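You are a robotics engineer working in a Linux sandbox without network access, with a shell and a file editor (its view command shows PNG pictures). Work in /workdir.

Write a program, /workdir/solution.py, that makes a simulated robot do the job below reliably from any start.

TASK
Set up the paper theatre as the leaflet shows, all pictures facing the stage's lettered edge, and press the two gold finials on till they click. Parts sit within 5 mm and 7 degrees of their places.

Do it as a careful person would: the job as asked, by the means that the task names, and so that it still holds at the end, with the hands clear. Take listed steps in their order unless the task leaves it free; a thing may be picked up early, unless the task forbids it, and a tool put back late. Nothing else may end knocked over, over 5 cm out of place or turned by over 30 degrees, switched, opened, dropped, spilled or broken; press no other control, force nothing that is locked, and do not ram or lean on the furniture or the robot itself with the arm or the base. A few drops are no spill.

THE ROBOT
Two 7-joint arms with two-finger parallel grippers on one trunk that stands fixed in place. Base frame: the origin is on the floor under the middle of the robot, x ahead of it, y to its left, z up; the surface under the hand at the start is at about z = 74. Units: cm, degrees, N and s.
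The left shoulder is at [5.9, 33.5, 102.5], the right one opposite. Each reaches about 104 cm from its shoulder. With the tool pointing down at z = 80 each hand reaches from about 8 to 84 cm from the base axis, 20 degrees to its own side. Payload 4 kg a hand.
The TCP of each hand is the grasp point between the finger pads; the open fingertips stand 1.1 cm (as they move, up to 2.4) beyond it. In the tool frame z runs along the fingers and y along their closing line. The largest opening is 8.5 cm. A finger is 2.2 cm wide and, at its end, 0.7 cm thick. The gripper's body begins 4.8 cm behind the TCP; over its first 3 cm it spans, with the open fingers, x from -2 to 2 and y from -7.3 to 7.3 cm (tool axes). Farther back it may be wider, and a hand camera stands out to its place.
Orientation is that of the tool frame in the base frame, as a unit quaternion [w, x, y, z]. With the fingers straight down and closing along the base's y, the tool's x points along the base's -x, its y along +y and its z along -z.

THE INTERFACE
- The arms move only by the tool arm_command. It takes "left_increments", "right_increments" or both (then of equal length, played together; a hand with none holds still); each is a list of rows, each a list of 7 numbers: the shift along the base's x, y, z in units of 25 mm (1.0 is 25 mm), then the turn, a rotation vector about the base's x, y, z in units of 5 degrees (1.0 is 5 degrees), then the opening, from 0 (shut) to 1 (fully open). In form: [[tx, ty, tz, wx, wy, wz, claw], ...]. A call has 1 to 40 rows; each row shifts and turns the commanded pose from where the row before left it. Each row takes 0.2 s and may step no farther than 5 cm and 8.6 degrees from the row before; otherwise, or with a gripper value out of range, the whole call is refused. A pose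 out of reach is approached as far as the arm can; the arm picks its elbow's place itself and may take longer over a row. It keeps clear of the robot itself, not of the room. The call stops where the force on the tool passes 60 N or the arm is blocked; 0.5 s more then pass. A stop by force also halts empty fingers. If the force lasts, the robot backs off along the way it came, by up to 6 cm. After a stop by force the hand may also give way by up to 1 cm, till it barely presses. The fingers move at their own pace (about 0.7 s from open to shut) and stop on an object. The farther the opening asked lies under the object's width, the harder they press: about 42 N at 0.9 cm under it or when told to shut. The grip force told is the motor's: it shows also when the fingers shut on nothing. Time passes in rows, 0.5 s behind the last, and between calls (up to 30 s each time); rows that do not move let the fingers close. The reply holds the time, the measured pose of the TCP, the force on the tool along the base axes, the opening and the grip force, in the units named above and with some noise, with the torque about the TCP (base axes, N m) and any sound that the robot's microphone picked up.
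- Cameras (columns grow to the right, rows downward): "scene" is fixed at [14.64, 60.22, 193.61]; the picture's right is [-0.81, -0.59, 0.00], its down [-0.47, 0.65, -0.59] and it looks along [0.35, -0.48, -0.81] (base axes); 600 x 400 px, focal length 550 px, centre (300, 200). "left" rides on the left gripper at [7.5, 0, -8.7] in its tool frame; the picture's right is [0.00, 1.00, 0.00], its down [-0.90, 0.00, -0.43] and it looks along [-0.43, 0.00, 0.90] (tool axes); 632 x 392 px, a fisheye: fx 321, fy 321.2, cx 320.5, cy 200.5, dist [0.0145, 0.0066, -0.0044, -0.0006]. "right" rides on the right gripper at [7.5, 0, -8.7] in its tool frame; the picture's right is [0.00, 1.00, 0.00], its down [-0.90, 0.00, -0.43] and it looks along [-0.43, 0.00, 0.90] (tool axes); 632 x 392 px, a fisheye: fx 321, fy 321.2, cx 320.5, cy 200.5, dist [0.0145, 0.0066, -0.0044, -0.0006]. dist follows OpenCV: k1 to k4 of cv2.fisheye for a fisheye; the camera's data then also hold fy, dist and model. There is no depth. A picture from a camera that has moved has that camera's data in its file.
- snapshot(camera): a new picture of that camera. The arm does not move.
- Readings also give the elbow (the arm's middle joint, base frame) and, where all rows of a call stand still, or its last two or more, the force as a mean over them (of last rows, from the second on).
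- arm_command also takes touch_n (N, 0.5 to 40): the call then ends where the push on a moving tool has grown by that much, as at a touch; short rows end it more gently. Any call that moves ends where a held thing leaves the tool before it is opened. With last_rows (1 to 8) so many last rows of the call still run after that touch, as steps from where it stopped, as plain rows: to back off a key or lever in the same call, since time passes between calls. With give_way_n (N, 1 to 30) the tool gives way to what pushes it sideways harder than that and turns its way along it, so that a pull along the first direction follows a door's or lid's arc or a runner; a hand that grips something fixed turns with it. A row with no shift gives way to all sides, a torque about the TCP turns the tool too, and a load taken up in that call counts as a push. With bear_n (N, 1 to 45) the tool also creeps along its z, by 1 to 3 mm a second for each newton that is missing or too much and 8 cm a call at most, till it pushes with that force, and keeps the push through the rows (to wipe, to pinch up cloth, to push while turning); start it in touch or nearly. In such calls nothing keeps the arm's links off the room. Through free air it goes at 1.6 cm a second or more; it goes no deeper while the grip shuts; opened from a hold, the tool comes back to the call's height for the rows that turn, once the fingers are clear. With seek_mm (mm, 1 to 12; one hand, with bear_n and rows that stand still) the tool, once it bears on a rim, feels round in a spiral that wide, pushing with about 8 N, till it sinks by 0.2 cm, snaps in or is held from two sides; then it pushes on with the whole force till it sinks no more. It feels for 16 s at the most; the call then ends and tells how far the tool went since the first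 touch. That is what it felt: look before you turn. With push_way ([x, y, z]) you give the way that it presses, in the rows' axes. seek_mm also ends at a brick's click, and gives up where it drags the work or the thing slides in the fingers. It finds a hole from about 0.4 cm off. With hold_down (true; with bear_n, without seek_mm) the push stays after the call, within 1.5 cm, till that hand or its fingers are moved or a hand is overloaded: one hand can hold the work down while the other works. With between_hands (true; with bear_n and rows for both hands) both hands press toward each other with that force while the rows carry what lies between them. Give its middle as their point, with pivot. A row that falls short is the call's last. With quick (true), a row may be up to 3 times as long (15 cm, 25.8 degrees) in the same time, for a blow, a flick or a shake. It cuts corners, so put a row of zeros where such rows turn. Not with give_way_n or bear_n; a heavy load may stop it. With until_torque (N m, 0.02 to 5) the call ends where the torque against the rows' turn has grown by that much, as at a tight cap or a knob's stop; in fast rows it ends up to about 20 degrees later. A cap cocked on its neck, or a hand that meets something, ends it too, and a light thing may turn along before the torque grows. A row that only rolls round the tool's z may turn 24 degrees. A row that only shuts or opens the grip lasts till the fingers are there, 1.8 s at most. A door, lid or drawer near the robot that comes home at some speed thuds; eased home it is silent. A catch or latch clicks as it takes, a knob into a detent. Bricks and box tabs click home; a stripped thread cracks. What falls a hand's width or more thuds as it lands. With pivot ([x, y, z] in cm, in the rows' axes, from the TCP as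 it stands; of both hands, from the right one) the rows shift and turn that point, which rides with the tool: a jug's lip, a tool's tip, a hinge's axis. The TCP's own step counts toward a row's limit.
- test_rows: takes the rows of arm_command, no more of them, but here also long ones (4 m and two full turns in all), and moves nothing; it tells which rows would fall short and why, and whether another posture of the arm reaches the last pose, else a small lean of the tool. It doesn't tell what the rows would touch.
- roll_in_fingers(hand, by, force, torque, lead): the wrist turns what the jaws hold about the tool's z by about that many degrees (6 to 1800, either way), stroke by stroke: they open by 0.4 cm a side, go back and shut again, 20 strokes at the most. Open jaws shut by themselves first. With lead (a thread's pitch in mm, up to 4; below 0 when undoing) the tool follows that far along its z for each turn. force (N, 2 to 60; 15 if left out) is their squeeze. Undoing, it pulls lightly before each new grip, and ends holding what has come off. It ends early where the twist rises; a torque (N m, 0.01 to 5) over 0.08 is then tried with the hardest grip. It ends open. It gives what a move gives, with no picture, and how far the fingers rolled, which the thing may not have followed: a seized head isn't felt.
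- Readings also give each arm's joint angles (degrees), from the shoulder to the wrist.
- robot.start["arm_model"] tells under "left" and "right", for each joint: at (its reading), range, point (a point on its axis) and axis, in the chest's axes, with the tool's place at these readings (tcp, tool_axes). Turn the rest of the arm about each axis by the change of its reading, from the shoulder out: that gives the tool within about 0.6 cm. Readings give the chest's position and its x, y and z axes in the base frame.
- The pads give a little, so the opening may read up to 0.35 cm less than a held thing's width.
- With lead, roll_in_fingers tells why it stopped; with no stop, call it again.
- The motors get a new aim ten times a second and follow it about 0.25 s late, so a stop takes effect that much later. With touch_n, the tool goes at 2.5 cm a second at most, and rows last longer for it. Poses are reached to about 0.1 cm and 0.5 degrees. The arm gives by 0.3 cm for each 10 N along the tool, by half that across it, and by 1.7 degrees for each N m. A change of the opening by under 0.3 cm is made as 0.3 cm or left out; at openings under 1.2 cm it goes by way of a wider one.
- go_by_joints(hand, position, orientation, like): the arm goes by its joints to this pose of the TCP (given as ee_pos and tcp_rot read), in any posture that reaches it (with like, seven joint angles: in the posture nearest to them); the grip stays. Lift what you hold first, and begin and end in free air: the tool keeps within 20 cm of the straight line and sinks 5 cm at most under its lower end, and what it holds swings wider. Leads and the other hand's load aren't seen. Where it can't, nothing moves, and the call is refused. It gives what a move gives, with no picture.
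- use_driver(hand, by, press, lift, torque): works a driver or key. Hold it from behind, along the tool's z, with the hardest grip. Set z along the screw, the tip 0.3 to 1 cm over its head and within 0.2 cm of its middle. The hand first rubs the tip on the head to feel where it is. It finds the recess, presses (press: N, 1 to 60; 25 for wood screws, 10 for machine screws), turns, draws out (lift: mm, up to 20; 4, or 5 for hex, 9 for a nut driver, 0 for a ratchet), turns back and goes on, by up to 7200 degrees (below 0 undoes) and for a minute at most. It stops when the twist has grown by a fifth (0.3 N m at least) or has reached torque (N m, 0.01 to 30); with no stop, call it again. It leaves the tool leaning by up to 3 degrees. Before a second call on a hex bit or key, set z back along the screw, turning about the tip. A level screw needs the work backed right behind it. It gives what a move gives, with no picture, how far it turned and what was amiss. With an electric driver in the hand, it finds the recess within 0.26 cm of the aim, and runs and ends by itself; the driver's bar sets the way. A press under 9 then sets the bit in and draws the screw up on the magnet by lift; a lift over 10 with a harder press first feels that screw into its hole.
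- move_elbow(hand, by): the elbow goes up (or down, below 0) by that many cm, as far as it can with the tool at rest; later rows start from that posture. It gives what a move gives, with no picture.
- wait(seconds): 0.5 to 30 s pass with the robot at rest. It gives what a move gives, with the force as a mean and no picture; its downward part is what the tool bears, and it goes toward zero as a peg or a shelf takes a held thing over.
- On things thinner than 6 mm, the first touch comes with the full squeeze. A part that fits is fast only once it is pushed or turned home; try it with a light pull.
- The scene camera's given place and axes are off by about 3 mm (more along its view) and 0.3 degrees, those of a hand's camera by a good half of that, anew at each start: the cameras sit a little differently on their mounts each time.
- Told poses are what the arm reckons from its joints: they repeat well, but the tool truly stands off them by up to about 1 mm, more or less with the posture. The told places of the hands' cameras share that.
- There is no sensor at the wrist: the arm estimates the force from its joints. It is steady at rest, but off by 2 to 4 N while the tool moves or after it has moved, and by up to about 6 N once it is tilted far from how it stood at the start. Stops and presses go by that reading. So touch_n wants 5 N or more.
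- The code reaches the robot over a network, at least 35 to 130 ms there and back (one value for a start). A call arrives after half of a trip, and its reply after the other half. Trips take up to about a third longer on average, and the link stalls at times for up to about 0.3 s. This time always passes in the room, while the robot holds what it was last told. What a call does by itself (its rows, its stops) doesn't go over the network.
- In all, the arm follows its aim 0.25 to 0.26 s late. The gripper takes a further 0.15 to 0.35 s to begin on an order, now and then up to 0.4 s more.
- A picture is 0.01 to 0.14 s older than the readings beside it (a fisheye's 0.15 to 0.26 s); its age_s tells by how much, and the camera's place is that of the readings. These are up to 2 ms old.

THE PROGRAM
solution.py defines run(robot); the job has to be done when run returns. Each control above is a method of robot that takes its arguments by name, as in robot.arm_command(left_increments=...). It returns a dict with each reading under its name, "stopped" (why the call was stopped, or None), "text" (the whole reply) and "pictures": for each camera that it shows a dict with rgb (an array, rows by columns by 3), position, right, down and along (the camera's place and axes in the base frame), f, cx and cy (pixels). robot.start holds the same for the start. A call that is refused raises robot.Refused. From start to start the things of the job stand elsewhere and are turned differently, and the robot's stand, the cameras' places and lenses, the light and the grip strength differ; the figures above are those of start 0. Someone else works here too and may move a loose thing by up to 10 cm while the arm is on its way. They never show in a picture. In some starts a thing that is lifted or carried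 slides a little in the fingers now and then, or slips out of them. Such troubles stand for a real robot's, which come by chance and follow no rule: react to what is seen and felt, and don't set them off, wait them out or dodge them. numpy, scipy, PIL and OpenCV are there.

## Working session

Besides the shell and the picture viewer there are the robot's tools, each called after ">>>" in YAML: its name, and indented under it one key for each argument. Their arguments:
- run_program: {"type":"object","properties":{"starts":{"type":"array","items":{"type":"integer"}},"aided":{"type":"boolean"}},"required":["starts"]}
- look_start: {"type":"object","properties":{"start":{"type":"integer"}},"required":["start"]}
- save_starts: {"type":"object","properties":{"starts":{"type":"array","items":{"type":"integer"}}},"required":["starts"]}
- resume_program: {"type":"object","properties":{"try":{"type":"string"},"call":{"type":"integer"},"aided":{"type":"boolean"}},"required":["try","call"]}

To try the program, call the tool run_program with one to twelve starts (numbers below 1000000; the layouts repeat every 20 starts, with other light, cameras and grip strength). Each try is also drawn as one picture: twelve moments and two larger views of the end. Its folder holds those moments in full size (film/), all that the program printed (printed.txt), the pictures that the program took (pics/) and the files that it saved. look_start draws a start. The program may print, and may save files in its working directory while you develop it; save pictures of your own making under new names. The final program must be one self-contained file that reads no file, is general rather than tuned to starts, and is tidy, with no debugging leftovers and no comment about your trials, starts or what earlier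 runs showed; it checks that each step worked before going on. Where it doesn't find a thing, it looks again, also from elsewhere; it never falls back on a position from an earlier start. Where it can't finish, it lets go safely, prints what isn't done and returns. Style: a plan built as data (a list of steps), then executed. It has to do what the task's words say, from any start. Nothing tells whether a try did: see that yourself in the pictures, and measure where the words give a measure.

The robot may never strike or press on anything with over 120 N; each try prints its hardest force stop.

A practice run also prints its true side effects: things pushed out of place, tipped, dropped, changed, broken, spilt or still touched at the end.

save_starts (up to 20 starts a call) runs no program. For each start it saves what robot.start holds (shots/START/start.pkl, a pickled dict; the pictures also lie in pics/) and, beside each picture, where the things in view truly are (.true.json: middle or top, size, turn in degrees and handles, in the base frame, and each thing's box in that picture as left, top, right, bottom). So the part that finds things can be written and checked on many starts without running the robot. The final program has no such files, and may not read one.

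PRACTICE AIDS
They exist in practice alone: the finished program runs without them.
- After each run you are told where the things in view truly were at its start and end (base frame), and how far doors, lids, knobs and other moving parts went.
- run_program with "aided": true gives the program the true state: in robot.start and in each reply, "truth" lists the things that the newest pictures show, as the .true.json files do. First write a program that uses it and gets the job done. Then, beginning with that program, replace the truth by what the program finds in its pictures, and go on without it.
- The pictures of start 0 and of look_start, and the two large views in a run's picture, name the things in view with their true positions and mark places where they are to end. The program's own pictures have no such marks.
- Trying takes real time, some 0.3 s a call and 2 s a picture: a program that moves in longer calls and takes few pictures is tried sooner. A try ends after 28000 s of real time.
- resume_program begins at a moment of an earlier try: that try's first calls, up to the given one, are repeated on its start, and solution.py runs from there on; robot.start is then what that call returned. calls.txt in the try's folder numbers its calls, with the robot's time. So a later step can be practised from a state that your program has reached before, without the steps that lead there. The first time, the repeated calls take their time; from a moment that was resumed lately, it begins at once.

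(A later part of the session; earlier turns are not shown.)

```bash
cd /workdir && cat src/a_geometry.py src/b_hand.py
```

```text
"""Sets up the paper theatre: cut-outs into their slots, then posts, arch and finials.

Lengths are in cm and angles in degrees, in the robot's base frame unless a name says otherwise.
A pose is a 4 x 4 matrix. Every part has its own frame with z up and its picture facing -y.
"""
from collections import namedtuple
from functools import cache, partial
from heapq import heappop, heappush
from itertools import islice, product

import cv2
import numpy as np
from scipy.optimize import least_squares
from scipy.spatial.transform import Rotation

HANDS = ("left", "right")
OTHER = {"left": "right", "right": "left"}
UP = np.array([0.0, 0.0, 1.0])


class Trouble(Exception):
    """A step can't go on the way it was begun."""


# ---------------------------------------------------------------- geometry

def turn(axis, degrees):
    """The rotation about the x (0), y (1) or z (2) axis, as a pose."""
    c, s = np.cos(np.radians(degrees)), np.sin(np.radians(degrees))
    i, j = (axis + 1) % 3, (axis + 2) % 3
    pose = np.eye(4)
    pose[i, i], pose[i, j], pose[j, i], pose[j, j] = c, -s, s, c
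    return pose


def shift(x=0.0, y=0.0, z=0.0):
    pose = np.eye(4)
    pose[:3, 3] = x, y, z
    return pose


def placed(x, y, z, yaw=0.0):
    return shift(x, y, z) @ turn(2, yaw)


def nudge(six):
    """The pose made of a shift and a rotation vector in degrees."""
    pose = shift(*six[:3])
    pose[:3, :3] = cv2.Rodrigues(np.radians(np.asarray(six[3:], float)))[0]
    return pose


def inverse(pose):
    back = np.eye(4)
    back[:3, :3] = pose[:3, :3].T
    back[:3, 3] = -pose[:3, :3].T @ pose[:3, 3]
    return back


def apply(pose, points):
    return np.asarray(points, float) @ pose[:3, :3].T + pose[:3, 3]


def rotvec(matrix):
    return np.degrees(cv2.Rodrigues(np.ascontiguousarray(matrix[:3, :3]))[0].ravel())


def yaw_of(pose):
    return np.degrees(np.arctan2(pose[1, 0], pose[0, 0]))


def wrap(degrees):
    return (degrees + 180.0) % 360.0 - 180.0


def norm(vectors):
    return np.linalg.norm(vectors, axis=-1)


def unit(vectors):
    return vectors / (norm(vectors)[..., None] + 1e-12)


def gap(one, other):
    """How far two poses lie apart: (cm, degrees)."""
    return norm(one[:3, 3] - other[:3, 3]), norm(rotvec(inverse(one) @ other))


class Boxes:
    """A set of oriented boxes."""

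    def __init__(self, poses=(), halves=()):
        self.poses = np.array(poses, float).reshape(-1, 4, 4)
        self.halves = np.array(halves, float).reshape(-1, 3)

    @classmethod
    def spanning(cls, *spans):
        """Upright boxes from (x0, x1, y0, y1, z0, z1)."""
        spans = np.array(spans, float).reshape(-1, 3, 2)
        return cls([shift(*middle) for middle in spans.mean(2)], np.abs(np.diff(spans)) / 2)

    def __add__(self, other):
        return Boxes(np.concatenate([self.poses, other.poses]), np.concatenate([self.halves, other.halves]))

    def moved(self, pose):
        return Boxes(pose @ self.poses, self.halves)

    def _local(self, points):
        return (points[None] - self.poses[:, None, :3, 3]) @ self.poses[:, :3, :3]

    def distance(self, points):
        """The least distance of any point from any box, below 0 inside."""
        if not len(points) or not len(self.poses):
            return np.inf
        beyond = np.abs(self._local(points)) - self.halves[:, None]
        deepest = beyond.max(2).min()
        return deepest if deepest < 0 else np.sqrt((np.maximum(beyond, 0) ** 2).sum(2).min())

    def hide(self, eye, points, margin=0.15):
        """Which points have a box between them and the eye."""
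        if not len(self.poses):
            return np.zeros(len(points), bool)
        origin = self._local(eye[None])
        way = self._local(points) - origin
        way[np.abs(way) < 1e-9] = 1e-9
        half = self.halves[:, None] + margin
        low, high = (-half - origin) / way, (half - origin) / way
        enter, leave = np.minimum(low, high).max(2), np.maximum(low, high).min(2)
        return ((enter < leave) & (enter > 0) & (enter < 1)).any(0)

    def outline(self, spacing=2.0):
        """Points along the boxes' edges."""
        points = [np.zeros((0, 3))]
        for pose, half in zip(self.poses, self.halves):
            for axis, a, b in product(range(3), (-1, 1), (-1, 1)):
                along = np.linspace(-1, 1, int(2 * half[axis] / spacing) + 2)
                edge = np.roll(np.stack([along, a + 0 * along, b + 0 * along], 1), axis, 1)
                points.append(apply(pose, edge * half))
        return np.concatenate(points)


# ---------------------------------------------------------------- the hand and the arm

def tool_pose(aim):
    """An aim is (x, y, z, yaw, tilt, lean). Tilt swings the tool about its closing line, lean across it."""
    return shift(*aim[:3]) @ turn(2, aim[3]) @ turn(0, aim[5]) @ turn(1, 180 - aim[4])


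def aim_of(pose):
    yaw, lean = np.arctan2(-pose[0, 1], pose[1, 1]), np.arcsin(np.clip(pose[2, 1], -1, 1))
    return np.array([*pose[:3, 3], *np.degrees([yaw, np.arctan2(-pose[2, 0], -pose[2, 2]), lean])])


def pose_of(position, quaternion):
    pose = shift(*position)
    pose[:3, :3] = Rotation.from_quat(np.roll(quaternion, -1)).as_matrix()
    return pose


def pose_from_axes(position, axes):
    pose = shift(*position)
    pose[:3, :3] = Rotation.from_matrix(np.transpose(axes)).as_matrix()
    return pose


def finger_swing(opening):
    return np.arcsin((opening / 2 - 0.55) / 5.75)


def fingertip(opening):
    """How far the fingertips stand beyond the TCP."""
    return 2.42 + 5.75 * (np.cos(finger_swing(opening)) - 1)


def strut(start, end, half_width, half_thickness):
    """A box between two points (y, z) of the tool's closing plane."""
    way = np.subtract(end, start)
    pose = shift(0, *(np.add(start, end) / 2)) @ turn(0, np.degrees(np.arctan2(way[1], way[0])))
    return Boxes([pose], [(half_width, norm(way) / 2 + 0.3, half_thickness)])


class Gripper:
    """The bulk of a hand in its tool frame, at one opening."""

    known = {}

    def __init__(self, opening):
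        a, tip = opening / 2, fingertip(opening)
        drive = np.radians(40) - finger_swing(opening)
        knuckle = (3.06 + 3.15 * np.cos(drive) + 0.38 * np.sin(drive), -8.3 + 3.15 * np.sin(drive) - 0.38 * np.cos(drive))
        finger = (Boxes.spanning((-0.85, 0.85, a, a + 0.7, tip - 1, tip), (-1.1, 1.1, a, a + 0.7, tip - 1, tip - 0.25),
                                 (-1.1, 1.1, a, a + 1.35, tip - 3.7, tip - 0.65),
                                 (-1.55, 1.55, a + 0.15, a + 1.7, tip - 5.6, tip - 3.7))
                  + strut((a + 2.55, tip - 5.05), knuckle, 1.4, 0.6)
                  + strut((a + 0.9, tip - 4.4), (1.32, -7.7), 1.95, 0.6) + strut((3.06, -8.3), knuckle, 1.2, 0.7))
        self.fingers = finger + finger.moved(turn(2, 180))
        self.body = Boxes.spanning((-2, 2, -3.5, 3.5, -8, -4.8), (-3.8, 3.8, -4.4, 4.4, -15, -7.8),
                                   (-4.7, 4.7, -4.7, 4.7, -35, -15), (3, 11, -2.6, 2.6, -14, -7),
                                   (0, 9.5, -5, 5, -21, -14))
        self.boxes = self.fingers + self.body
        self.points = self.boxes.outline(2.5)

    @classmethod
    def at(cls, opening):
        opening = round(float(np.clip(opening, 0, 8.5)), 1)
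        if opening not in cls.known:
            cls.known[opening] = cls(opening)
        return cls.known[opening]


class Chain:
    """An arm's joints. It follows a tool pose with the least joint motion, as the robot does."""

    def __init__(self, model, chest):
        self.zero, self.limits = np.radians(model["at"]), np.radians(model["range"])
        self.points, self.axes = apply(chest, model["point"]), unit(np.array(model["axis"]) @ chest[:3, :3].T)
        self.tool = chest @ pose_from_axes(model["tcp"], model["tool_axes"])
        self.cross = np.array([np.cross(np.eye(3), axis) for axis in self.axes])
        self.shoulder, self.roll_sense = self.points[1], -np.sign(self.axes[6] @ self.tool[:3, 2])
        self.wrist = apply(inverse(self.tool), self.points[5])
        self.length = norm(self.points[3] - self.points[1]) + norm(self.points[5] - self.points[3])

    def forward(self, joints):
        """The tool's pose, and each joint's place and axis."""
        angles = (joints - self.zero)[:, None, None]
        moves = np.tile(np.eye(4), (7, 1, 1))
        moves[:, :3, :3] += np.sin(angles) * self.cross + (1 - np.cos(angles)) * self.cross @ self.cross
        moves[:, :3, 3] = self.points - (moves[:, :3, :3] @ self.points[..., None])[..., 0]
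        for index in range(1, 7):
            moves[index] = moves[index - 1] @ moves[index]
        places = (moves[:, :3, :3] @ self.points[..., None])[..., 0] + moves[:, :3, 3]
        return moves[6] @ self.tool, places, (moves[:, :3, :3] @ self.axes[..., None])[..., 0]

    def spare(self, pose):
        """How much farther the arm could stretch at this tool pose."""
        return self.length - norm(apply(pose, self.wrist) - self.shoulder)

    def drawn_in(self, pose, spare):
        """The pose, leant by up to 8 degrees and then moved toward the shoulder till the arm has so much to spare."""
        for _ in range(2):
            excess, stretch = spare - self.spare(pose), apply(inverse(pose), self.shoulder) - self.wrist
            if excess <= 0:
                return pose
            axis = np.cross(self.wrist, unit(stretch))
            pose = pose @ nudge((0, 0, 0, *unit(axis) * min(4, np.degrees(excess / norm(axis)))))
        stretch = apply(pose, self.wrist) - self.shoulder
        excess = norm(stretch[:2]) - np.sqrt(max((self.length - spare) ** 2 - stretch[2] ** 2, 0))
        return shift(*(-max(excess, 0) * unit(stretch[:2]))) @ pose

    def follow(self, joints, pose):
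        """The joints after a short move to this pose (None if it isn't reached) and the joints' places."""
        for _ in range(12):
            tool, places, axes = self.forward(joints)
            error = np.concatenate([(pose[:3, 3] - tool[:3, 3]) / 100, np.radians(rotvec(pose @ inverse(tool)))])
            if np.abs(error).max() < 8e-4:
                return joints, places
            arms = (tool[:3, 3] - places) / 100
            jacobian = np.concatenate([axes[:, [1, 2, 0]] * arms[:, [2, 0, 1]] - axes[:, [2, 0, 1]] * arms[:, [1, 2, 0]], axes], 1).T
            change = jacobian.T @ np.linalg.solve(jacobian @ jacobian.T + 2e-5 * np.eye(6), error)
            joints = joints + change * min(1.0, 0.15 / np.abs(change).max())
        return None, places

    def sag(self, joints):
        """How much higher the elbow could stand with the tool at rest."""
        shoulder, elbow, wrist = self.forward(joints)[1][1::2]
        line = unit(wrist - shoulder)
        out = elbow - shoulder - (elbow - shoulder) @ line * line
        return norm(out) * norm(line[:2]) - out[2]

    def room(self, joints):
        """How many degrees the joints have left, the elbow's stretch apart."""
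        left = np.minimum(joints - self.limits[:, 0], self.limits[:, 1] - joints)
        left[3] = self.limits[3, 1] - joints[3] if joints[3] > self.limits[3, 0] else 0.0
        return np.degrees(left.min())


def along_links(places):
    """Points along the upper arm and the forearm."""
    return np.concatenate([np.linspace(places[1], places[3], 7)[2:-1], np.linspace(places[3], places[5], 6)])
```

```bash
cd /workdir && cat src/c_vision.py
```

```text
# ---------------------------------------------------------------- pictures and edge fitting

def tones(rgb):
    """Brightness, red against green and yellow against blue, on a log scale: a shadow changes only the first."""
    red, green, blue = np.moveaxis(np.log(np.asarray(rgb, np.float32) + 14), -1, 0)
    return np.stack([(red + green + blue) / 3, 2.2 * (red - green), 1.8 * ((red + green) / 2 - blue)], -1)


def sample(image, pixels):
    pixels = np.asarray(pixels, np.float32)
    flat = pixels.reshape(-1, 2)
    padded = np.zeros((-(-len(flat) // 1024) * 1024, 2), np.float32)
    padded[:len(flat)] = flat
    values = cv2.remap(image, padded.reshape(-1, 1024, 2), None, cv2.INTER_LINEAR, borderMode=cv2.BORDER_REPLICATE)
    return values.reshape(len(padded), -1)[:len(flat)].reshape(*pixels.shape[:-1], -1)


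def told_pose(picture):
    return pose_from_axes(picture["position"], [picture["right"], picture["down"], picture["along"]])


class Camera:
    """A lens at a pose, and what is known to stand in its way."""

    def __init__(self, lens, pose, screens):
        self.lens, self.pose, self.screens = lens, pose, screens

    @property
    def eye(self):
        return self.pose[:3, 3]

    def _bend(self, angle):
        k, square = self.lens["dist"], angle * angle
        return angle * (1 + square * (k[0] + square * (k[1] + square * (k[2] + square * k[3]))))

    def project(self, points, pose=None):
        local = apply(inverse(self.pose if pose is None else pose), points)
        radius = norm(local[..., :2]) + 1e-9
        angle = np.minimum(np.arctan2(radius, local[..., 2]), 1.5)
        spread = self._bend(angle) if "dist" in self.lens else np.tan(angle)
        focal = self.lens["f"], self.lens.get("fy", self.lens["f"])
        return local[..., :2] * (spread / radius)[..., None] * focal + (self.lens["cx"], self.lens["cy"])

    def rays(self, pixels):
        focal = self.lens["f"], self.lens.get("fy", self.lens["f"])
        flat = (np.asarray(pixels, float) - (self.lens["cx"], self.lens["cy"])) / focal
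        spread = norm(flat)
        angle = np.arctan(spread)
        if "dist" in self.lens:
            for _ in range(6):
                angle = angle + spread - self._bend(angle)
        local = np.concatenate([unit(flat) * np.sin(angle)[..., None], np.cos(angle)[..., None]], -1)
        return local @ self.pose[:3, :3].T

    def on_level(self, pixels, height):
        rays = self.rays(pixels)
        return self.eye + rays * ((height - self.eye[2]) / np.minimum(rays[..., 2], -1e-3))[..., None]

    def frames(self, pixels, margin=5):
        size = np.array(self.lens["rgb"].shape[1::-1])
        inside = ((pixels > margin) & (pixels < size - 1 - margin)).all(-1)
        return inside & (norm(pixels - (self.lens["cx"], self.lens["cy"])) < 345)

    def sees(self, points, screens=None):
        hidden = (self.screens if screens is None else self.screens + screens).hide(self.eye, points)
        return self.frames(self.project(points)) & ~hidden


class View(Camera):
    """One picture. The mount is how far the camera truly sits off its told pose."""

    def __init__(self, picture, mount, screens):
        self.told = told_pose(picture)
        super().__init__(picture, self.told @ nudge(mount), screens)
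        self.rgb = cv2.GaussianBlur(picture["rgb"].astype(np.float32), (0, 0), 0.7)
        self.tones = tones(self.rgb).astype(np.float32)


class Edges(namedtuple("Edges", "points along outward step trust")):
    """Samples of a thing's edges in its own frame.

    step is the change of tones from inside to outside (zeros where only a change of any kind is expected);
    trust tells how far the change of brightness counts.
    """

    @classmethod
    def of(cls, points, along, outward, step=(0, 0, 0), trust=1.0):
        points = np.asarray(points, float).reshape(-1, 3)
        fill = np.ones((len(points), 1))
        return cls(points, fill * along, fill * outward, fill * step, fill[:, 0] * trust)

    @classmethod
    def line(cls, start, end, outward, step, trust=1.0, spacing=0.5):
        start, end = np.array(start, float), np.array(end, float)
        count = max(1, int(round(norm(end - start) / spacing)))
        share = (np.arange(count)[:, None] + 0.5) / count
        return cls.of(start + share * (end - start), unit(end - start), outward, step, trust)

    @classmethod
    def ring(cls, middle, radius, step, trust=1.0, count=16):
        angle = np.arange(count) * 2 * np.pi / count
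        outward = np.stack([np.cos(angle), np.sin(angle), 0 * angle], 1)
        return cls.of(middle + radius * outward, np.cross(UP, outward), outward, step, trust)

    @classmethod
    def joined(cls, sets):
        return cls(*(np.concatenate(column) for column in zip(*sets)))

    def only(self, chosen):
        return Edges(*(column[chosen] for column in self))

    def moved(self, pose):
        rotation = pose[:3, :3].T
        return Edges(apply(pose, self.points), self.along @ rotation, self.outward @ rotation, self.step, self.trust)


def in_picture(view, edges):
    """Where edges (in the base frame) lie in the picture, with the outward normal there."""
    pixels = view.project(edges.points)
    along = unit(view.project(edges.points + 0.02 * edges.along) - pixels)
    normals = along[:, ::-1] * (1, -1)
    outward = view.project(edges.points + 0.02 * edges.outward) - pixels
    return pixels, normals * np.where((normals * outward).sum(1) < 0, -1, 1)[:, None]


def agreement(change, step, trust):
    """From -1 to 1: how well seen changes of tones agree with the expected steps."""
    weight = np.stack([trust, np.ones_like(trust), np.ones_like(trust)], -1)
    change, step = change * weight, unit(step * weight)
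    size = norm(change)
    return np.where(norm(step) > 0.5, (change * step).sum(-1), 0.8 * size) / np.sqrt(size ** 2 + 0.1 ** 2)


Marks = namedtuple("Marks", "view points pixels normals weights expected")


def mark_edges(view, edges, pose, span, screens=None):
    """Searches the picture across each edge sample, span cm to either side."""
    world = edges.moved(pose)
    seen = view.sees(world.points, screens)
    edges, world = edges.only(seen), world.only(seen)
    if not seen.any():
        return Marks(view, np.zeros((0, 3)), np.zeros((0, 2)), np.zeros((0, 2)), np.zeros(0), 0)
    pixels, normals = in_picture(view, world)
    reach = np.clip(span * view.lens["f"] / norm(world.points - view.eye), 1.6, 24)
    offsets = np.arange(-np.ceil(reach.max()) - 2, np.ceil(reach.max()) + 2.1, 0.5)
    lines = pixels[:, None] + offsets[None, :, None] * normals[:, None]
    sideways = (normals[:, ::-1] * (1, -1))[:, None]
    rgb = sum(sample(view.rgb, lines + side * sideways) for side in (-1.2, 0, 1.2)) / 3
    tone = tones(rgb)
    change, offsets = tone[:, 4:] - tone[:, :-4], offsets[2:-2]
    fits = agreement(change, edges.step[:, None], edges.trust[:, None])
    merit = fits * np.abs(fits) * norm(change) ** 0.5 * np.exp(-0.5 * (offsets / reach[:, None]) ** 2)
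    best = np.clip(np.where(np.abs(offsets) <= reach[:, None], merit, -9).argmax(1), 2, len(offsets) - 3)
    rows = np.arange(len(best))
    slope = rgb[:, 3:-1] - rgb[:, 1:-3]
    slope = (slope * unit(rgb[rows, best + 4] - rgb[rows, best])[:, None]).sum(-1)
    for _ in range(2):
        climb = np.stack([slope[rows, best + i] for i in (-1, 0, 1)]).argmax(0) - 1
        best = np.clip(best + climb, 1, len(offsets) - 2)
    before, peak, after = (slope[rows, best + i] for i in (-1, 0, 1))
    bend = np.minimum(before - 2 * peak + after, -1e-6)
    found = offsets[best] + 0.5 * np.clip(0.5 * (before - after) / bend, -0.6, 0.6)
    weights = fits[rows, best]
    good = (weights > 0.35) & (peak >= before) & (peak >= after) & (np.abs(found) <= reach + 0.5)
    return Marks(view, edges.points[good], (pixels + found[:, None] * normals)[good], normals[good],
                 weights[good], len(rows))


def misses(marks, pose, camera=None):
    """How many pixels each marked edge lies off the thing at this pose."""
    return ((marks.view.project(apply(pose, marks.points), camera) - marks.pixels) * marks.normals).sum(1)


def softened(residuals, scale):
    """Residuals shrunk so that least squares on them all but ignores the outliers."""
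    return residuals * scale / np.sqrt(scale ** 2 + residuals ** 2)


Fit = namedtuple("Fit", "pose share count spread")


def fit_pose(edges_of, pose, views, leeway, spans=(0.5, 0.25, 0.1), screens=None):
    """Refines a pose till the thing's edges lie on those in the pictures.

    edges_of gives the edges seen from an eye in the thing's frame. leeway is how far the pose may be off
    in each of its six freedoms (0: not at all). The fit tells the share and count of the edge samples
    that were met, and how uncertain each freedom stays.
    """
    leeway = np.array(leeway, float)
    free = leeway > 0
    values, spread, first = np.zeros(free.sum()), leeway.copy(), pose

    def pose_at(values):
        six = np.zeros(6)
        six[free] = values * leeway[free]
        return first @ nudge(six)

    for span in spans:
        marks = [mark_edges(view, edges_of(apply(inverse(pose), view.eye)), pose, span, screens) for view in views]
        if sum(len(mark.points) for mark in marks) < 4:
            return Fit(pose, 0.0, 0, leeway)
        scales = [max(0.7, 0.4 * span * mark.view.lens["f"] / norm(mark.view.eye - pose[:3, 3])) for mark in marks]

        def residuals(values):
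            trial = pose_at(values)
            return np.concatenate([softened(misses(mark, trial), scale) * mark.weights
                                   for mark, scale in zip(marks, scales)] + [values])

        result = least_squares(residuals, values, method="lm", max_nfev=25 * (1 + len(values)), xtol=1e-4, ftol=1e-5)
        values, pose = result.x, pose_at(result.x)
        spread[free] = np.sqrt(np.diag(np.linalg.inv(result.jac.T @ result.jac + np.eye(len(values))))) * leeway[free]
    count = sum(int((np.abs(misses(mark, pose)) < 1.1).sum()) for mark in marks)
    return Fit(pose, count / max(1, sum(mark.expected for mark in marks)), count, spread)


def fit_mount(edges_of, pose, views, mount):
    """Finds how a hand's camera sits from its views of one level thing; gives the mount and the thing's pose."""
    leeway = np.concatenate([(2, 2, 5), (0.2, 0.2, 0.25, 0.2, 0.2, 0.2), np.full(3 * len(views), 0.02)])
    values, first = np.concatenate([np.zeros(3), mount, np.zeros(3 * len(views))]) / leeway, pose

    def unpack(values):
        values = values * leeway
        cameras = [shift(*wobble) @ view.told @ nudge(values[3:9]) for view, wobble in zip(views, values[9:].reshape(-1, 3))]
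        return first @ placed(values[0], values[1], 0, values[2]), values[3:9], cameras

    for span in (0.5, 0.25, 0.1):
        marks = [mark_edges(view, edges_of(apply(inverse(pose), view.eye)), pose, span) for view in views]

        def residuals(values):
            trial, _, cameras = unpack(values)
            return np.concatenate([softened(misses(mark, trial, camera), max(0.8, 6 * span)) * mark.weights
                                   for mark, camera in zip(marks, cameras)] + [values])

        values = least_squares(residuals, values, method="lm", xtol=1e-4, ftol=1e-5).x
        pose, mount, cameras = unpack(values)
        for view, camera in zip(views, cameras):
            view.pose = camera
    met = sum(int((np.abs(misses(mark, pose)) < 1.1).sum()) for mark in marks)
    return mount, Fit(pose, met / max(1, sum(mark.expected for mark in marks)), met, None)


def match_poses(edges_of, poses, views, blur=0.0, screens=None, most=120):
    """A score for each of many like poses: how well the edges agree with the pictures, blurred by so many cm."""
    poses = np.asarray(poses)
    middle = poses[len(poses) // 2]
    total, count = np.zeros(len(poses)), np.zeros(len(poses))
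    for view in views:
        edges = edges_of(apply(inverse(middle), view.eye))
        edges = edges.only(view.sees(apply(middle, edges.points), screens))
        if not len(edges.points):
            continue
        edges = edges.only(slice(None, None, -(-len(edges.points) // most)))
        width = max(1.2, blur * view.lens["f"] / norm(middle[:3, 3] - view.eye))
        image = cv2.GaussianBlur(view.tones, (0, 0), 0.6 * width) if width > 1.2 else view.tones
        points = edges.points @ poses[:, :3, :3].transpose(0, 2, 1) + poses[:, None, :3, 3]
        pixels = view.project(points)
        normals = width * in_picture(view, edges.moved(middle))[1]
        change = sample(image, pixels + normals) - sample(image, pixels - normals)
        total += (agreement(change, edges.step, edges.trust) * view.frames(pixels)).sum(1)
        count += len(edges.points)
    return total / np.maximum(count, 1)


def sweep_level(views, edges, height, area, yaws, keep=6):
    """The likeliest poses of a level outline at this height, anywhere in the area (x0, x1, y0, y1)."""
    cell, rim = 0.5, 21.0
    xs, ys = np.arange(area[0] - rim, area[1] + rim, cell), np.arange(area[2] - rim, area[3] + rim, cell)
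    ground = np.stack([*np.meshgrid(xs, ys), np.full((len(ys), len(xs)), height)], -1)
    weight = np.array([edges.trust[0], 1, 1], np.float32)
    step = unit(edges.step[0] * weight)
    field, cover = np.zeros((len(ys), len(xs), 2), np.float32), np.zeros((len(ys), len(xs), 1), np.float32)
    for view in views:
        seen = view.sees(ground.reshape(-1, 3)).reshape(ground.shape[:2]).astype(np.uint8)
        seen = cv2.erode(seen, np.ones((3, 3), np.uint8))[..., None]
        flat = cv2.GaussianBlur(sample(cv2.GaussianBlur(view.tones, (0, 0), 1.5), view.project(ground)), (0, 0), 0.8)
        slopes = np.stack(np.gradient(flat * weight, axis=(1, 0)), 2) * 2
        field += seen * (slopes @ step) / np.sqrt((slopes ** 2).sum((2, 3)) + 0.06 ** 2)[..., None]
        cover += seen
    field /= np.maximum(cover, 1)
    size, found = int(2 * rim / cell) + 1, []
    for yaw in yaws:
        turned = edges.moved(turn(2, yaw))
        stamp = np.zeros((size, size, 2), np.float32)
        cells = np.round(turned.points[:, :2] / cell).astype(int) + size // 2
        stamp[cells[:, 1], cells[:, 0]] = turned.outward[:, :2]
        scores = cv2.matchTemplate(field, stamp, cv2.TM_CCORR)
        for _ in range(3):
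            _, score, _, (i, j) = cv2.minMaxLoc(scores)
            found.append((score, area[0] + i * cell, area[2] + j * cell, yaw))
            cv2.circle(scores, (i, j), 8, -1e9, -1)
    best = []
    for _, x, y, yaw in sorted(found, reverse=True):
        if all(np.hypot(x - other[0], y - other[1]) > 3 or abs(wrap(2 * (yaw - other[2]))) > 24 for other in best):
            best.append((x, y, yaw))
    return [placed(x, y, height, yaw) for x, y, yaw in best[:keep]]
```

```bash
cd /workdir && cat src/d_parts.py
```

```text
# ---------------------------------------------------------------- the kit

TABLE_Z = 74.0
TAB = 1.2                       # how deep a tab or a post's foot sits in a board
STAGE_SIZE, BOARD_SIZE = (29.0, 20.5, 3.0), (26.0, 30.0, 1.6)
POST_RADIUS, PEG_RADIUS, POST_SHOULDER, POST_HEIGHT, POST_DEPTH = 0.7, 0.4, 16.8, 19.0, 2.0
POST_X, POST_Y = 12.5, -7.85    # the post holes in the stage, along its lettered edge
BAR = (13.8, 1.0, 1.2)          # half length, half width and thickness of the arch's bar
BALL_RADIUS, COLLAR_RADIUS, BALL_HEIGHT = 1.1, 0.8, 1.5

CREAM, WHITE, GRASS, LEAF = (205, 195, 170), (200, 198, 188), (95, 135, 55), (65, 120, 60)
RED, BROWN, YELLOW, PINK = (175, 58, 46), (115, 75, 45), (205, 170, 35), (200, 85, 140)
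PURPLE, FIR, SKY, SAND = (100, 50, 125), (45, 100, 80), (110, 145, 170), (205, 178, 125)
BRIGHTER, DARKER = (1, 0, 0), (-1, 0, 0)


def oval(x, z, across, up, angle=0.0, arc=360):
    steps = np.radians(np.linspace(0, arc, 33))[:32 if arc == 360 else 33]
    flat = np.stack([across * np.cos(steps), up * np.sin(steps)], 1)
    return flat @ turn(2, angle)[:2, :2].T + (x, z)


def dome(x, z, across, up):
    return oval(x, z, across, up, arc=180)


def panel(x0, x1, z0, z1):
    return np.array([(x0, z0), (x1, z0), (x1, z1), (x0, z1)], float)


def gable(half, z0, z1):
    return np.array([(-half, z0), (half, z0), (0, z1)], float)


def petals(colour, z, count, radius, length, width):
    angles = 90 + np.arange(count) * 360 / count
    return [(colour, oval(radius * np.cos(np.radians(a)), z + radius * np.sin(np.radians(a)), length, width, a))
            for a in angles]


TUFT = [(GRASS, dome(0, 1.3, 2.2, 0.9))]
STALK = TUFT + [(LEAF, panel(-0.27, 0.27, 2.2, 5.0))] + [(LEAF, oval(1.12 * s, 3.2, 1.27, 0.5, 33 * s)) for s in (-1, 1)]

# What each cut-out shows, back to front, and the point (x, z) of it that fingers take.
PICTURES = {
    "backdrop": [(SKY, np.concatenate([[(-10.85, 1.3), (10.85, 1.3)], dome(0, 13.1, 10.85, 3.1)])),
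                 ((110, 140, 65), dome(-4.3, 1.3, 6.3, 4.0)), (GRASS, dome(4.8, 1.3, 5.8, 3.0)),
                 (YELLOW, oval(0, 13.1, 1.5, 1.5)), (WHITE, oval(-6.2, 13.35, 2.4, 0.8)),
                 (WHITE, oval(-6.6, 13.95, 1.2, 0.8)), (WHITE, oval(6.0, 13.5, 2.4, 0.8)),
                 (WHITE, oval(5.6, 14.1, 1.2, 0.8))],
    "apple tree": TUFT + [(BROWN, panel(-0.6, 0.6, 2.2, 6.0)), ((95, 150, 70), oval(0, 8.95, 2.9, 3.45))]
                  + [(RED, oval(x, z, 0.42, 0.42)) for x, z in ((0, 8.7), (-1.4, 7.9), (1, 7.1), (1.6, 9.5), (-0.8, 10.5))],
    "cottage": [((190, 115, 50), panel(-2.6, 2.6, 1.3, 6.6)), ((130, 65, 45), gable(2.95, 6.55, 9.95)),
                ((55, 90, 125), panel(-0.65, 0.65, 1.3, 3.95)), ((200, 190, 130), panel(-1.9, -0.7, 4.55, 6.0)),
                ((200, 190, 130), panel(0.7, 1.9, 4.55, 6.0)), ((200, 190, 130), oval(0, 7.8, 0.5, 0.5))],
    "fir tree": TUFT + [(BROWN, panel(-0.52, 0.52, 2.15, 2.8)), (FIR, gable(2.85, 2.75, 7.6)),
                        (FIR, gable(2.35, 5.35, 10.1)), (FIR, gable(1.7, 7.95, 12.5))],
    "pink flower": STALK + petals(PINK, 6.35, 5, 1.35, 1.08, 0.85) + [(YELLOW, oval(0, 6.35, 0.55, 0.55))],
    "tulip": STALK + [(PURPLE, oval(0.72 * s, 6.4, 1.1, 1.85, -10 * s)) for s in (-1, 1)]
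             + [(PURPLE, oval(0, 6.55, 1.0, 2.0))],
    "sunflower": STALK + petals(YELLOW, 6.35, 10, 1.5, 0.93, 0.52) + [(BROWN, oval(0, 6.35, 0.92, 0.92))],
    "snail": [(SAND, dome(0, 1.3, 2.7, 1.0)), ((150, 100, 55), oval(-0.4, 3.45, 1.8, 1.85)),
              (SAND, oval(2.1, 2.7, 0.62, 1.25, -12))],
    "toadstool": [(GRASS, dome(0, 1.3, 2.15, 0.62)), (CREAM, panel(-0.72, 0.72, 1.9, 2.9)), (RED, dome(0, 2.88, 2.62, 2.5))]
                 + [(WHITE, oval(x, z, 0.3, 0.3)) for x, z in ((-1.4, 3.7), (1.4, 3.7), (0, 4.5), (-0.1, 3.4))],
    "arch": [(RED, dome(0, 1.25, 9.9, 3.35)), ((215, 195, 145), oval(0, 2.8, 4.4, 1.05))],
}
HANDLES = {"backdrop": (0, 13.6), "apple tree": (0, 9.6), "cottage": (0, 7.0), "fir tree": (0, 9.3),
           "pink flower": (0, 6.4), "tulip": (0, 6.5), "sunflower": (0, 6.4), "snail": (-0.3, 3.4),
           "toadstool": (0, 3.3), "arch": (0, 2.7)}

# Where the kit's two boards carry their parts: (x, y, z, yaw) on each board's top.
BOARDS = {
    "scenery board": {"backdrop": (0, 11, -TAB), "cottage": (6.5, 3, -TAB), "fir tree": (-4.5, 3, -TAB),
                      "sunflower": (-3, -4, -TAB), "tulip": (7.5, -4, -TAB), "toadstool": (4, -11, -TAB)},
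    "arch board": {"apple tree": (-8.5, 9, -TAB), "pink flower": (-8.5, 0.5, -TAB), "snail": (-8.5, -8, -TAB),
                   "first post": (0.5, 3.5, -TAB), "second post": (0.5, 10.5, -TAB), "arch": (8.3, 0, 1.2, -90)},
}
RAILS = Boxes.spanning((5.8, 10.8, -8.5, -7.5, 0, 1.2), (5.8, 10.8, 7.5, 8.5, 0, 1.2))

# The stage's slots, (x, y) on its top with the lettered edge toward -y, as the leaflet fills them.
SLOTS = {"backdrop": (0, 8.15), "apple tree": (-7.2, 4.35), "cottage": (0, 4.35), "fir tree": (7.2, 4.35),
         "pink flower": (-6.8, -0.05), "tulip": (0, -0.05), "sunflower": (6.8, -0.05),
         "snail": (-4.2, -4.65), "toadstool": (4.2, -4.65)}


def tab_half(name):
    return 8.0 if name == "backdrop" else 1.5


def slab_edges(size, to_table, eye):
    """The rim of a slab's top: against its own darker side where that shows, else against the table."""
    sides = []
    for outward in np.array([(1, 0, 0), (0, 1, 0), (-1, 0, 0), (0, -1, 0)], float):
        middle, along = outward * size / 2, np.cross(UP, outward) * size / 2
        shown = (eye - middle) @ outward / norm(eye - middle) * size[2] > 0.12
        sides.append(Edges.line(middle - along, middle + along, outward,
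                                DARKER if shown else to_table, 1.0 if shown else 0.25, spacing=0.7))
    return Edges.joined(sides)


def slot_edges(x, y, half):
    return Edges.joined([Edges.line((x - half + 0.2, y + 0.19 * s, -0.08), (x + half - 0.2, y + 0.19 * s, -0.08),
                                    (0, s, 0), BRIGHTER, spacing=0.7 if half > 2 else 0.35) for s in (-1, 1)]
                        + [Edges.of([(x + half * s, y, -0.08)] * 2, (0, 1, 0), (s, 0, 0), BRIGHTER) for s in (-1, 1)])


STAGE_HOLLOWS = Edges.joined([slot_edges(x, y, tab_half(name) + 0.05) for name, (x, y) in SLOTS.items()]
                             + [Edges.ring((s * POST_X, POST_Y, -0.08), 0.75, BRIGHTER) for s in (-1, 1)])
WOOD_TO_TABLE, GREY_TO_TABLE = (-0.3, -0.7, -0.6), (-0.6, -0.8, 0.0)


def cylinder_edges(radius, z0, z1, eye, step, trust=1.0):
    """The two sides of an upright cylinder as the eye sees them."""
    toward = unit(eye * (1, 1, 0))
    back = min(0.9, radius / max(norm(eye[:2]), 1e-3))
    sides = [back * toward + s * np.sqrt(1 - back ** 2) * np.cross(UP, toward) for s in (-1, 1)]
    return Edges.joined([Edges.line(radius * side + z0 * UP, radius * side + z1 * UP, side, step, trust, 0.3)
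                         for side in sides])


def ball_edges(middle, radius, eye, step, trust=1.0, count=28):
    """The outline of a ball as the eye sees it."""
    toward = unit(eye - middle)
    back = radius / norm(eye - middle)
    first = unit(np.cross(toward, (0.6, 0.8, 0.01)))
    angle = np.arange(count)[:, None] * 2 * np.pi / count
    around = np.cos(angle) * first + np.sin(angle) * np.cross(toward, first)
    outward = back * toward + np.sqrt(1 - back ** 2) * around
    return Edges.of(middle + radius * outward, np.cross(toward, around), around, step, trust)


class Thing:
    """Something on the table: its look (edges), its bulk (boxes, points) and where it was last seen (pose)."""

    def __init__(self, name, boxes, points):
        self.name, self.boxes, self.points = name, boxes, points
        self.base, self.local = None, None

    @property
    def pose(self):
        if self.base is None:
            return self.local
        return None if self.base.pose is None else self.base.pose @ self.local

    def put(self, pose, base=None):
        """Notes where it is; with a base it rides along when that is seen to have moved."""
        self.base, self.local = base, pose if base is None else inverse(base.pose) @ pose


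class Leaflet(Thing):
    """An A3 sheet that leans back; its frame lies in the middle of its foot."""

    def __init__(self):
        lean = turn(0, -32)
        super().__init__("leaflet", Boxes.spanning((-21.5, 21.5, -0.5, 12, 0, 30.5)).moved(lean), np.zeros((0, 3)))
        corners = np.array([(-21, 0, 0), (21, 0, 0), (21, 0, 29.7), (-21, 0, 29.7)])
        self.rim = Edges.joined([Edges.line(start, end, np.cross((0, 1, 0), end - start), DARKER, spacing=1.0)
                                 for start, end in zip(corners, np.roll(corners, -1, 0))]).moved(lean)

    def edges(self, eye):
        return self.rim


class Slab(Thing):
    """The stage or a board; its frame lies in the middle of its top."""

    def __init__(self, name, size, to_table, hollows=None, extras=Boxes()):
        x, y, z = size
        boxes = Boxes.spanning((-x / 2, x / 2, -y / 2, y / 2, -z, 0)) + extras
        super().__init__(name, boxes, boxes.outline(1.5))
        self.size, self.to_table, self.hollows = np.array(size), to_table, hollows
        self.top, self.focus = TABLE_Z + z, np.zeros(3)

    def edges(self, eye):
        rim = slab_edges(self.size, self.to_table, eye)
        return rim if self.hollows is None else Edges.joined([rim, self.hollows])


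def grip_at(x, z, beyond, flip, tilt, thickness):
    """The tool's pose in a part's frame with the fingertips so far beyond the point (x, z)."""
    return tool_pose((x, 0, z, flip, tilt, 0)) @ shift(z=beyond - fingertip(thickness))


class CutOut(Thing):
    """A flat picture with a tab; its frame lies in the middle of the tab's lower edge.

    Like every part it offers grips (tool poses in its frame, with their merit) and variants (turns of it
    that change nothing or next to nothing, with their cost).
    """

    thickness, scale = 0.3, 50
    variants = [(shift(z=TAB) @ turn(0, lean) @ shift(z=-TAB), abs(lean)) for lean in (0, -2, 2, -3.5, 3.5, -5, 5)]

    def __init__(self, name, extras=Boxes()):
        self.layers, (x, z) = PICTURES[name], HANDLES[name]
        if name in SLOTS:
            self.layers = [(CREAM, panel(-tab_half(name) + 0.1, tab_half(name) - 0.1, 0.1, 1.3))] + self.layers
        self.paint = np.full((18 * self.scale, 24 * self.scale), -1, np.int32)
        for index, (_, shape) in enumerate(self.layers):
            cv2.fillPoly(self.paint, [self._cells(shape)], index)
        filled = cv2.dilate((self.paint >= 0).astype(np.uint8), np.ones((9, 9), np.uint8))
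        rim = np.concatenate(cv2.findContours(filled, cv2.RETR_EXTERNAL, cv2.CHAIN_APPROX_NONE)[0])[::20, 0]
        inner = np.argwhere(filled[::self.scale, ::self.scale])[:, ::-1] * self.scale
        flat = np.concatenate([rim, inner]) / self.scale - (12, 1)
        low, high = flat.min(0), flat.max(0)
        super().__init__(name, Boxes.spanning((low[0], high[0], -0.15, 0.15, low[1], high[1])) + extras,
                         np.concatenate([np.insert(flat, 1, 0, 1), extras.outline(0.7)]))
        self.face = Edges.joined([self._layer_edges(index) for index in range(len(self.layers))])
        self.focus = np.array([0, 0, 0.6 * high[1]])
        grips = [(grip_at(x, z, beyond, flip, tilt, self.thickness), tilt)
                 for beyond, flip, tilt in product((1.7, 1.1, 0.5, -0.1, -0.7), (0, 180), range(-40, 41, 10))]
        self.grips = [(grip, min(self._covered(grip), 6) / 2 - abs(tilt) / 25) for grip, tilt in grips
                      if self._covered(grip) > 2.3 and self._clears(grip, extras)]

    def _cells(self, flat):
        return np.round((np.asarray(flat) + (12, 1)) * self.scale).astype(np.int32)

    def layer_at(self, flat):
        cells = np.clip(self._cells(flat), 0, np.array(self.paint.shape[::-1]) - 1)
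        return self.paint[cells[..., 1], cells[..., 0]]

    def _covered(self, grip):
        """How many square cm of the picture a pad covers."""
        x, z = np.meshgrid(np.arange(-1, 1.1, 0.2), fingertip(self.thickness) - np.arange(0.1, 3.7, 0.2))
        return 0.04 * (self.layer_at(apply(grip, np.stack([x, 0 * x, z], -1))[..., ::2]) >= 0).sum()

    def _clears(self, grip, extras):
        gripper = Gripper.at(self.thickness)
        return min(gripper.body.distance(apply(inverse(grip), self.points)),
                   extras.distance(apply(grip, gripper.points))) > 0.35

    def _layer_edges(self, index):
        """The edges of one coloured shape where it lies on top and stands out against what is beside it."""
        shape = self.layers[index][1]
        closed = np.concatenate([shape, shape[:1]])
        run = np.concatenate([[0], np.cumsum(norm(np.diff(closed, axis=0)))])
        spots = np.arange(0.13, run[-1], 0.6 if run[-1] > 20 else 0.28)
        flat = np.stack([np.interp(spots, run, closed[:, i]) for i in (0, 1)], 1)
        along = unit(np.diff(closed, axis=0))[np.searchsorted(run, spots) - 1]
        outward = along[:, ::-1] * (1, -1)
        colours = tones([colour for colour, _ in self.layers] + [CREAM])
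        step = colours[self.layer_at(flat + 0.1 * outward)] - colours[index]
        keep = (self.layer_at(flat - 0.06 * outward) == index) & (norm(step) > 0.35)
        return Edges.of(np.insert(flat, 1, -0.15, 1), np.insert(along, 1, 0, 1), np.insert(outward, 1, 0, 1),
                        step, 0.8).only(keep)

    def edges(self, eye):
        """The picture's edges, if the eye is far enough in front of it."""
        return self.face.only(unit(eye - self.face.points)[:, 1] < -0.22)


class Arch(CutOut):
    """A bar with two holes under a flat crest; its frame lies in the middle of the bar's underside."""

    variants = [(np.eye(4), 0)]

    def __init__(self):
        x, y, z = BAR
        super().__init__("arch", Boxes.spanning((-x, x, -y, y, 0, z)))
        self.focus = np.array([0, 0, z])

    def edges(self, eye):
        x, y, z = BAR
        sets = [super().edges(eye)] + [Edges.ring((s * POST_X, 0, z), 0.46, (1, 0.3, 0), count=12) for s in (-1, 1)]
        for outward in np.array([(1, 0, 0), (0, 1, 0), (-1, 0, 0), (0, -1, 0)], float):
            middle, along = outward * BAR, np.cross(UP, outward) * BAR
            facing = (eye - middle) @ outward > 0
            level = (0 if facing == (eye[2] > z / 2) else z) * UP
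            side = Edges.line(middle - along + level, middle + along + level,
                              outward * 0.05 + (level - z / 2 * UP) if abs(unit(eye - middle)[2]) < 0.5 else outward,
                              (0.2, -1, -0.4), 0.4, 0.6 if outward[1] else 0.25)
            behind_crest = not facing and outward[1] and abs(eye[1]) > 0.2 * eye[2]
            sets.append(side.only(np.abs(side.points[:, 0]) > (10.5 if behind_crest else -1)))
        return Edges.joined(sets)


class Post(Thing):
    """A red rod with a thin peg on top; its frame lies in the middle of its foot."""

    thickness = 2 * POST_RADIUS
    variants = [(turn(2, spin), 0) for spin in range(0, 360, 20)]

    def __init__(self, name):
        rings = [Edges.ring(z * UP, POST_RADIUS if z < POST_SHOULDER else PEG_RADIUS, BRIGHTER, count=6).points
                 for z in np.linspace(0, POST_HEIGHT, 22)]
        super().__init__(name, Boxes.spanning((-0.7, 0.7, -0.7, 0.7, 0, POST_SHOULDER),
                                              (-0.4, 0.4, -0.4, 0.4, POST_SHOULDER, POST_HEIGHT)), np.concatenate(rings))
        self.focus = np.array([0, 0, 11.0])
        self.grips = [(grip_at(0, POST_SHOULDER - 1.9, 1.8, 0, tilt, self.thickness), 3 - abs(tilt) / 25)
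                      for tilt in (0, -15, 15, -30, 30)]

    def edges(self, eye):
        return cylinder_edges(POST_RADIUS, POST_DEPTH + 0.3, POST_SHOULDER - 0.2, eye, (0.3, -1, -0.3), 0.5)


class Finial(Thing):
    """A gold ball on a collar; its frame lies in the ball's middle, with the socket toward -z."""

    thickness = 2 * BALL_RADIUS

    def __init__(self, name):
        rings = [Edges.ring(z * UP, np.sqrt(BALL_RADIUS ** 2 - z ** 2), BRIGHTER, count=10).points
                 for z in (-0.55, 0, 0.55, 0.9, 1.09)]
        rings.append(Edges.ring(-BALL_HEIGHT * UP, COLLAR_RADIUS, BRIGHTER, count=10).points)
        super().__init__(name, Boxes.spanning((-0.8, 0.8, -0.8, 0.8, -BALL_HEIGHT, 0.8)), np.concatenate(rings))

    def edges(self, eye):
        step = (0, -0.35, -1)
        ball = ball_edges(np.zeros(3), BALL_RADIUS, eye, step, 0.0)
        rim = Edges.ring(-BALL_HEIGHT * UP, COLLAR_RADIUS, step, 0.0, 24)
        facing = ((eye - rim.points) * rim.outward).sum(1) > 0
        rim = rim.only(facing != (eye[2] < -BALL_HEIGHT))
        rim = rim._replace(outward=rim.outward + (rim.points - [0, 0, -1.1]) * UP * 2)
        sides = Edges.joined([cylinder_edges(COLLAR_RADIUS, -BALL_HEIGHT + z, -BALL_HEIGHT + z + 0.1, eye, step, 0.0)
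                              for z in (0.05, 0.2, 0.35, 0.5)])
        collar = Edges.joined([rim, sides])
        clear = norm(np.cross(unit(collar.points - eye), eye)) > BALL_RADIUS + 0.04
        rays = unit(ball.points - eye)
        covered = np.zeros(len(rays), bool)
        for z in (-BALL_HEIGHT, -1.2, -0.9):
            crossing = eye + rays * ((z - eye[2]) / np.where(np.abs(rays[:, 2]) < 1e-6, 1e-6, rays[:, 2]))[:, None]
            covered |= norm(crossing[:, :2]) < COLLAR_RADIUS + 0.05
        return Edges.joined([ball.only(~covered & (ball.points[:, 2] > -0.72)), collar.only(clear)])
```

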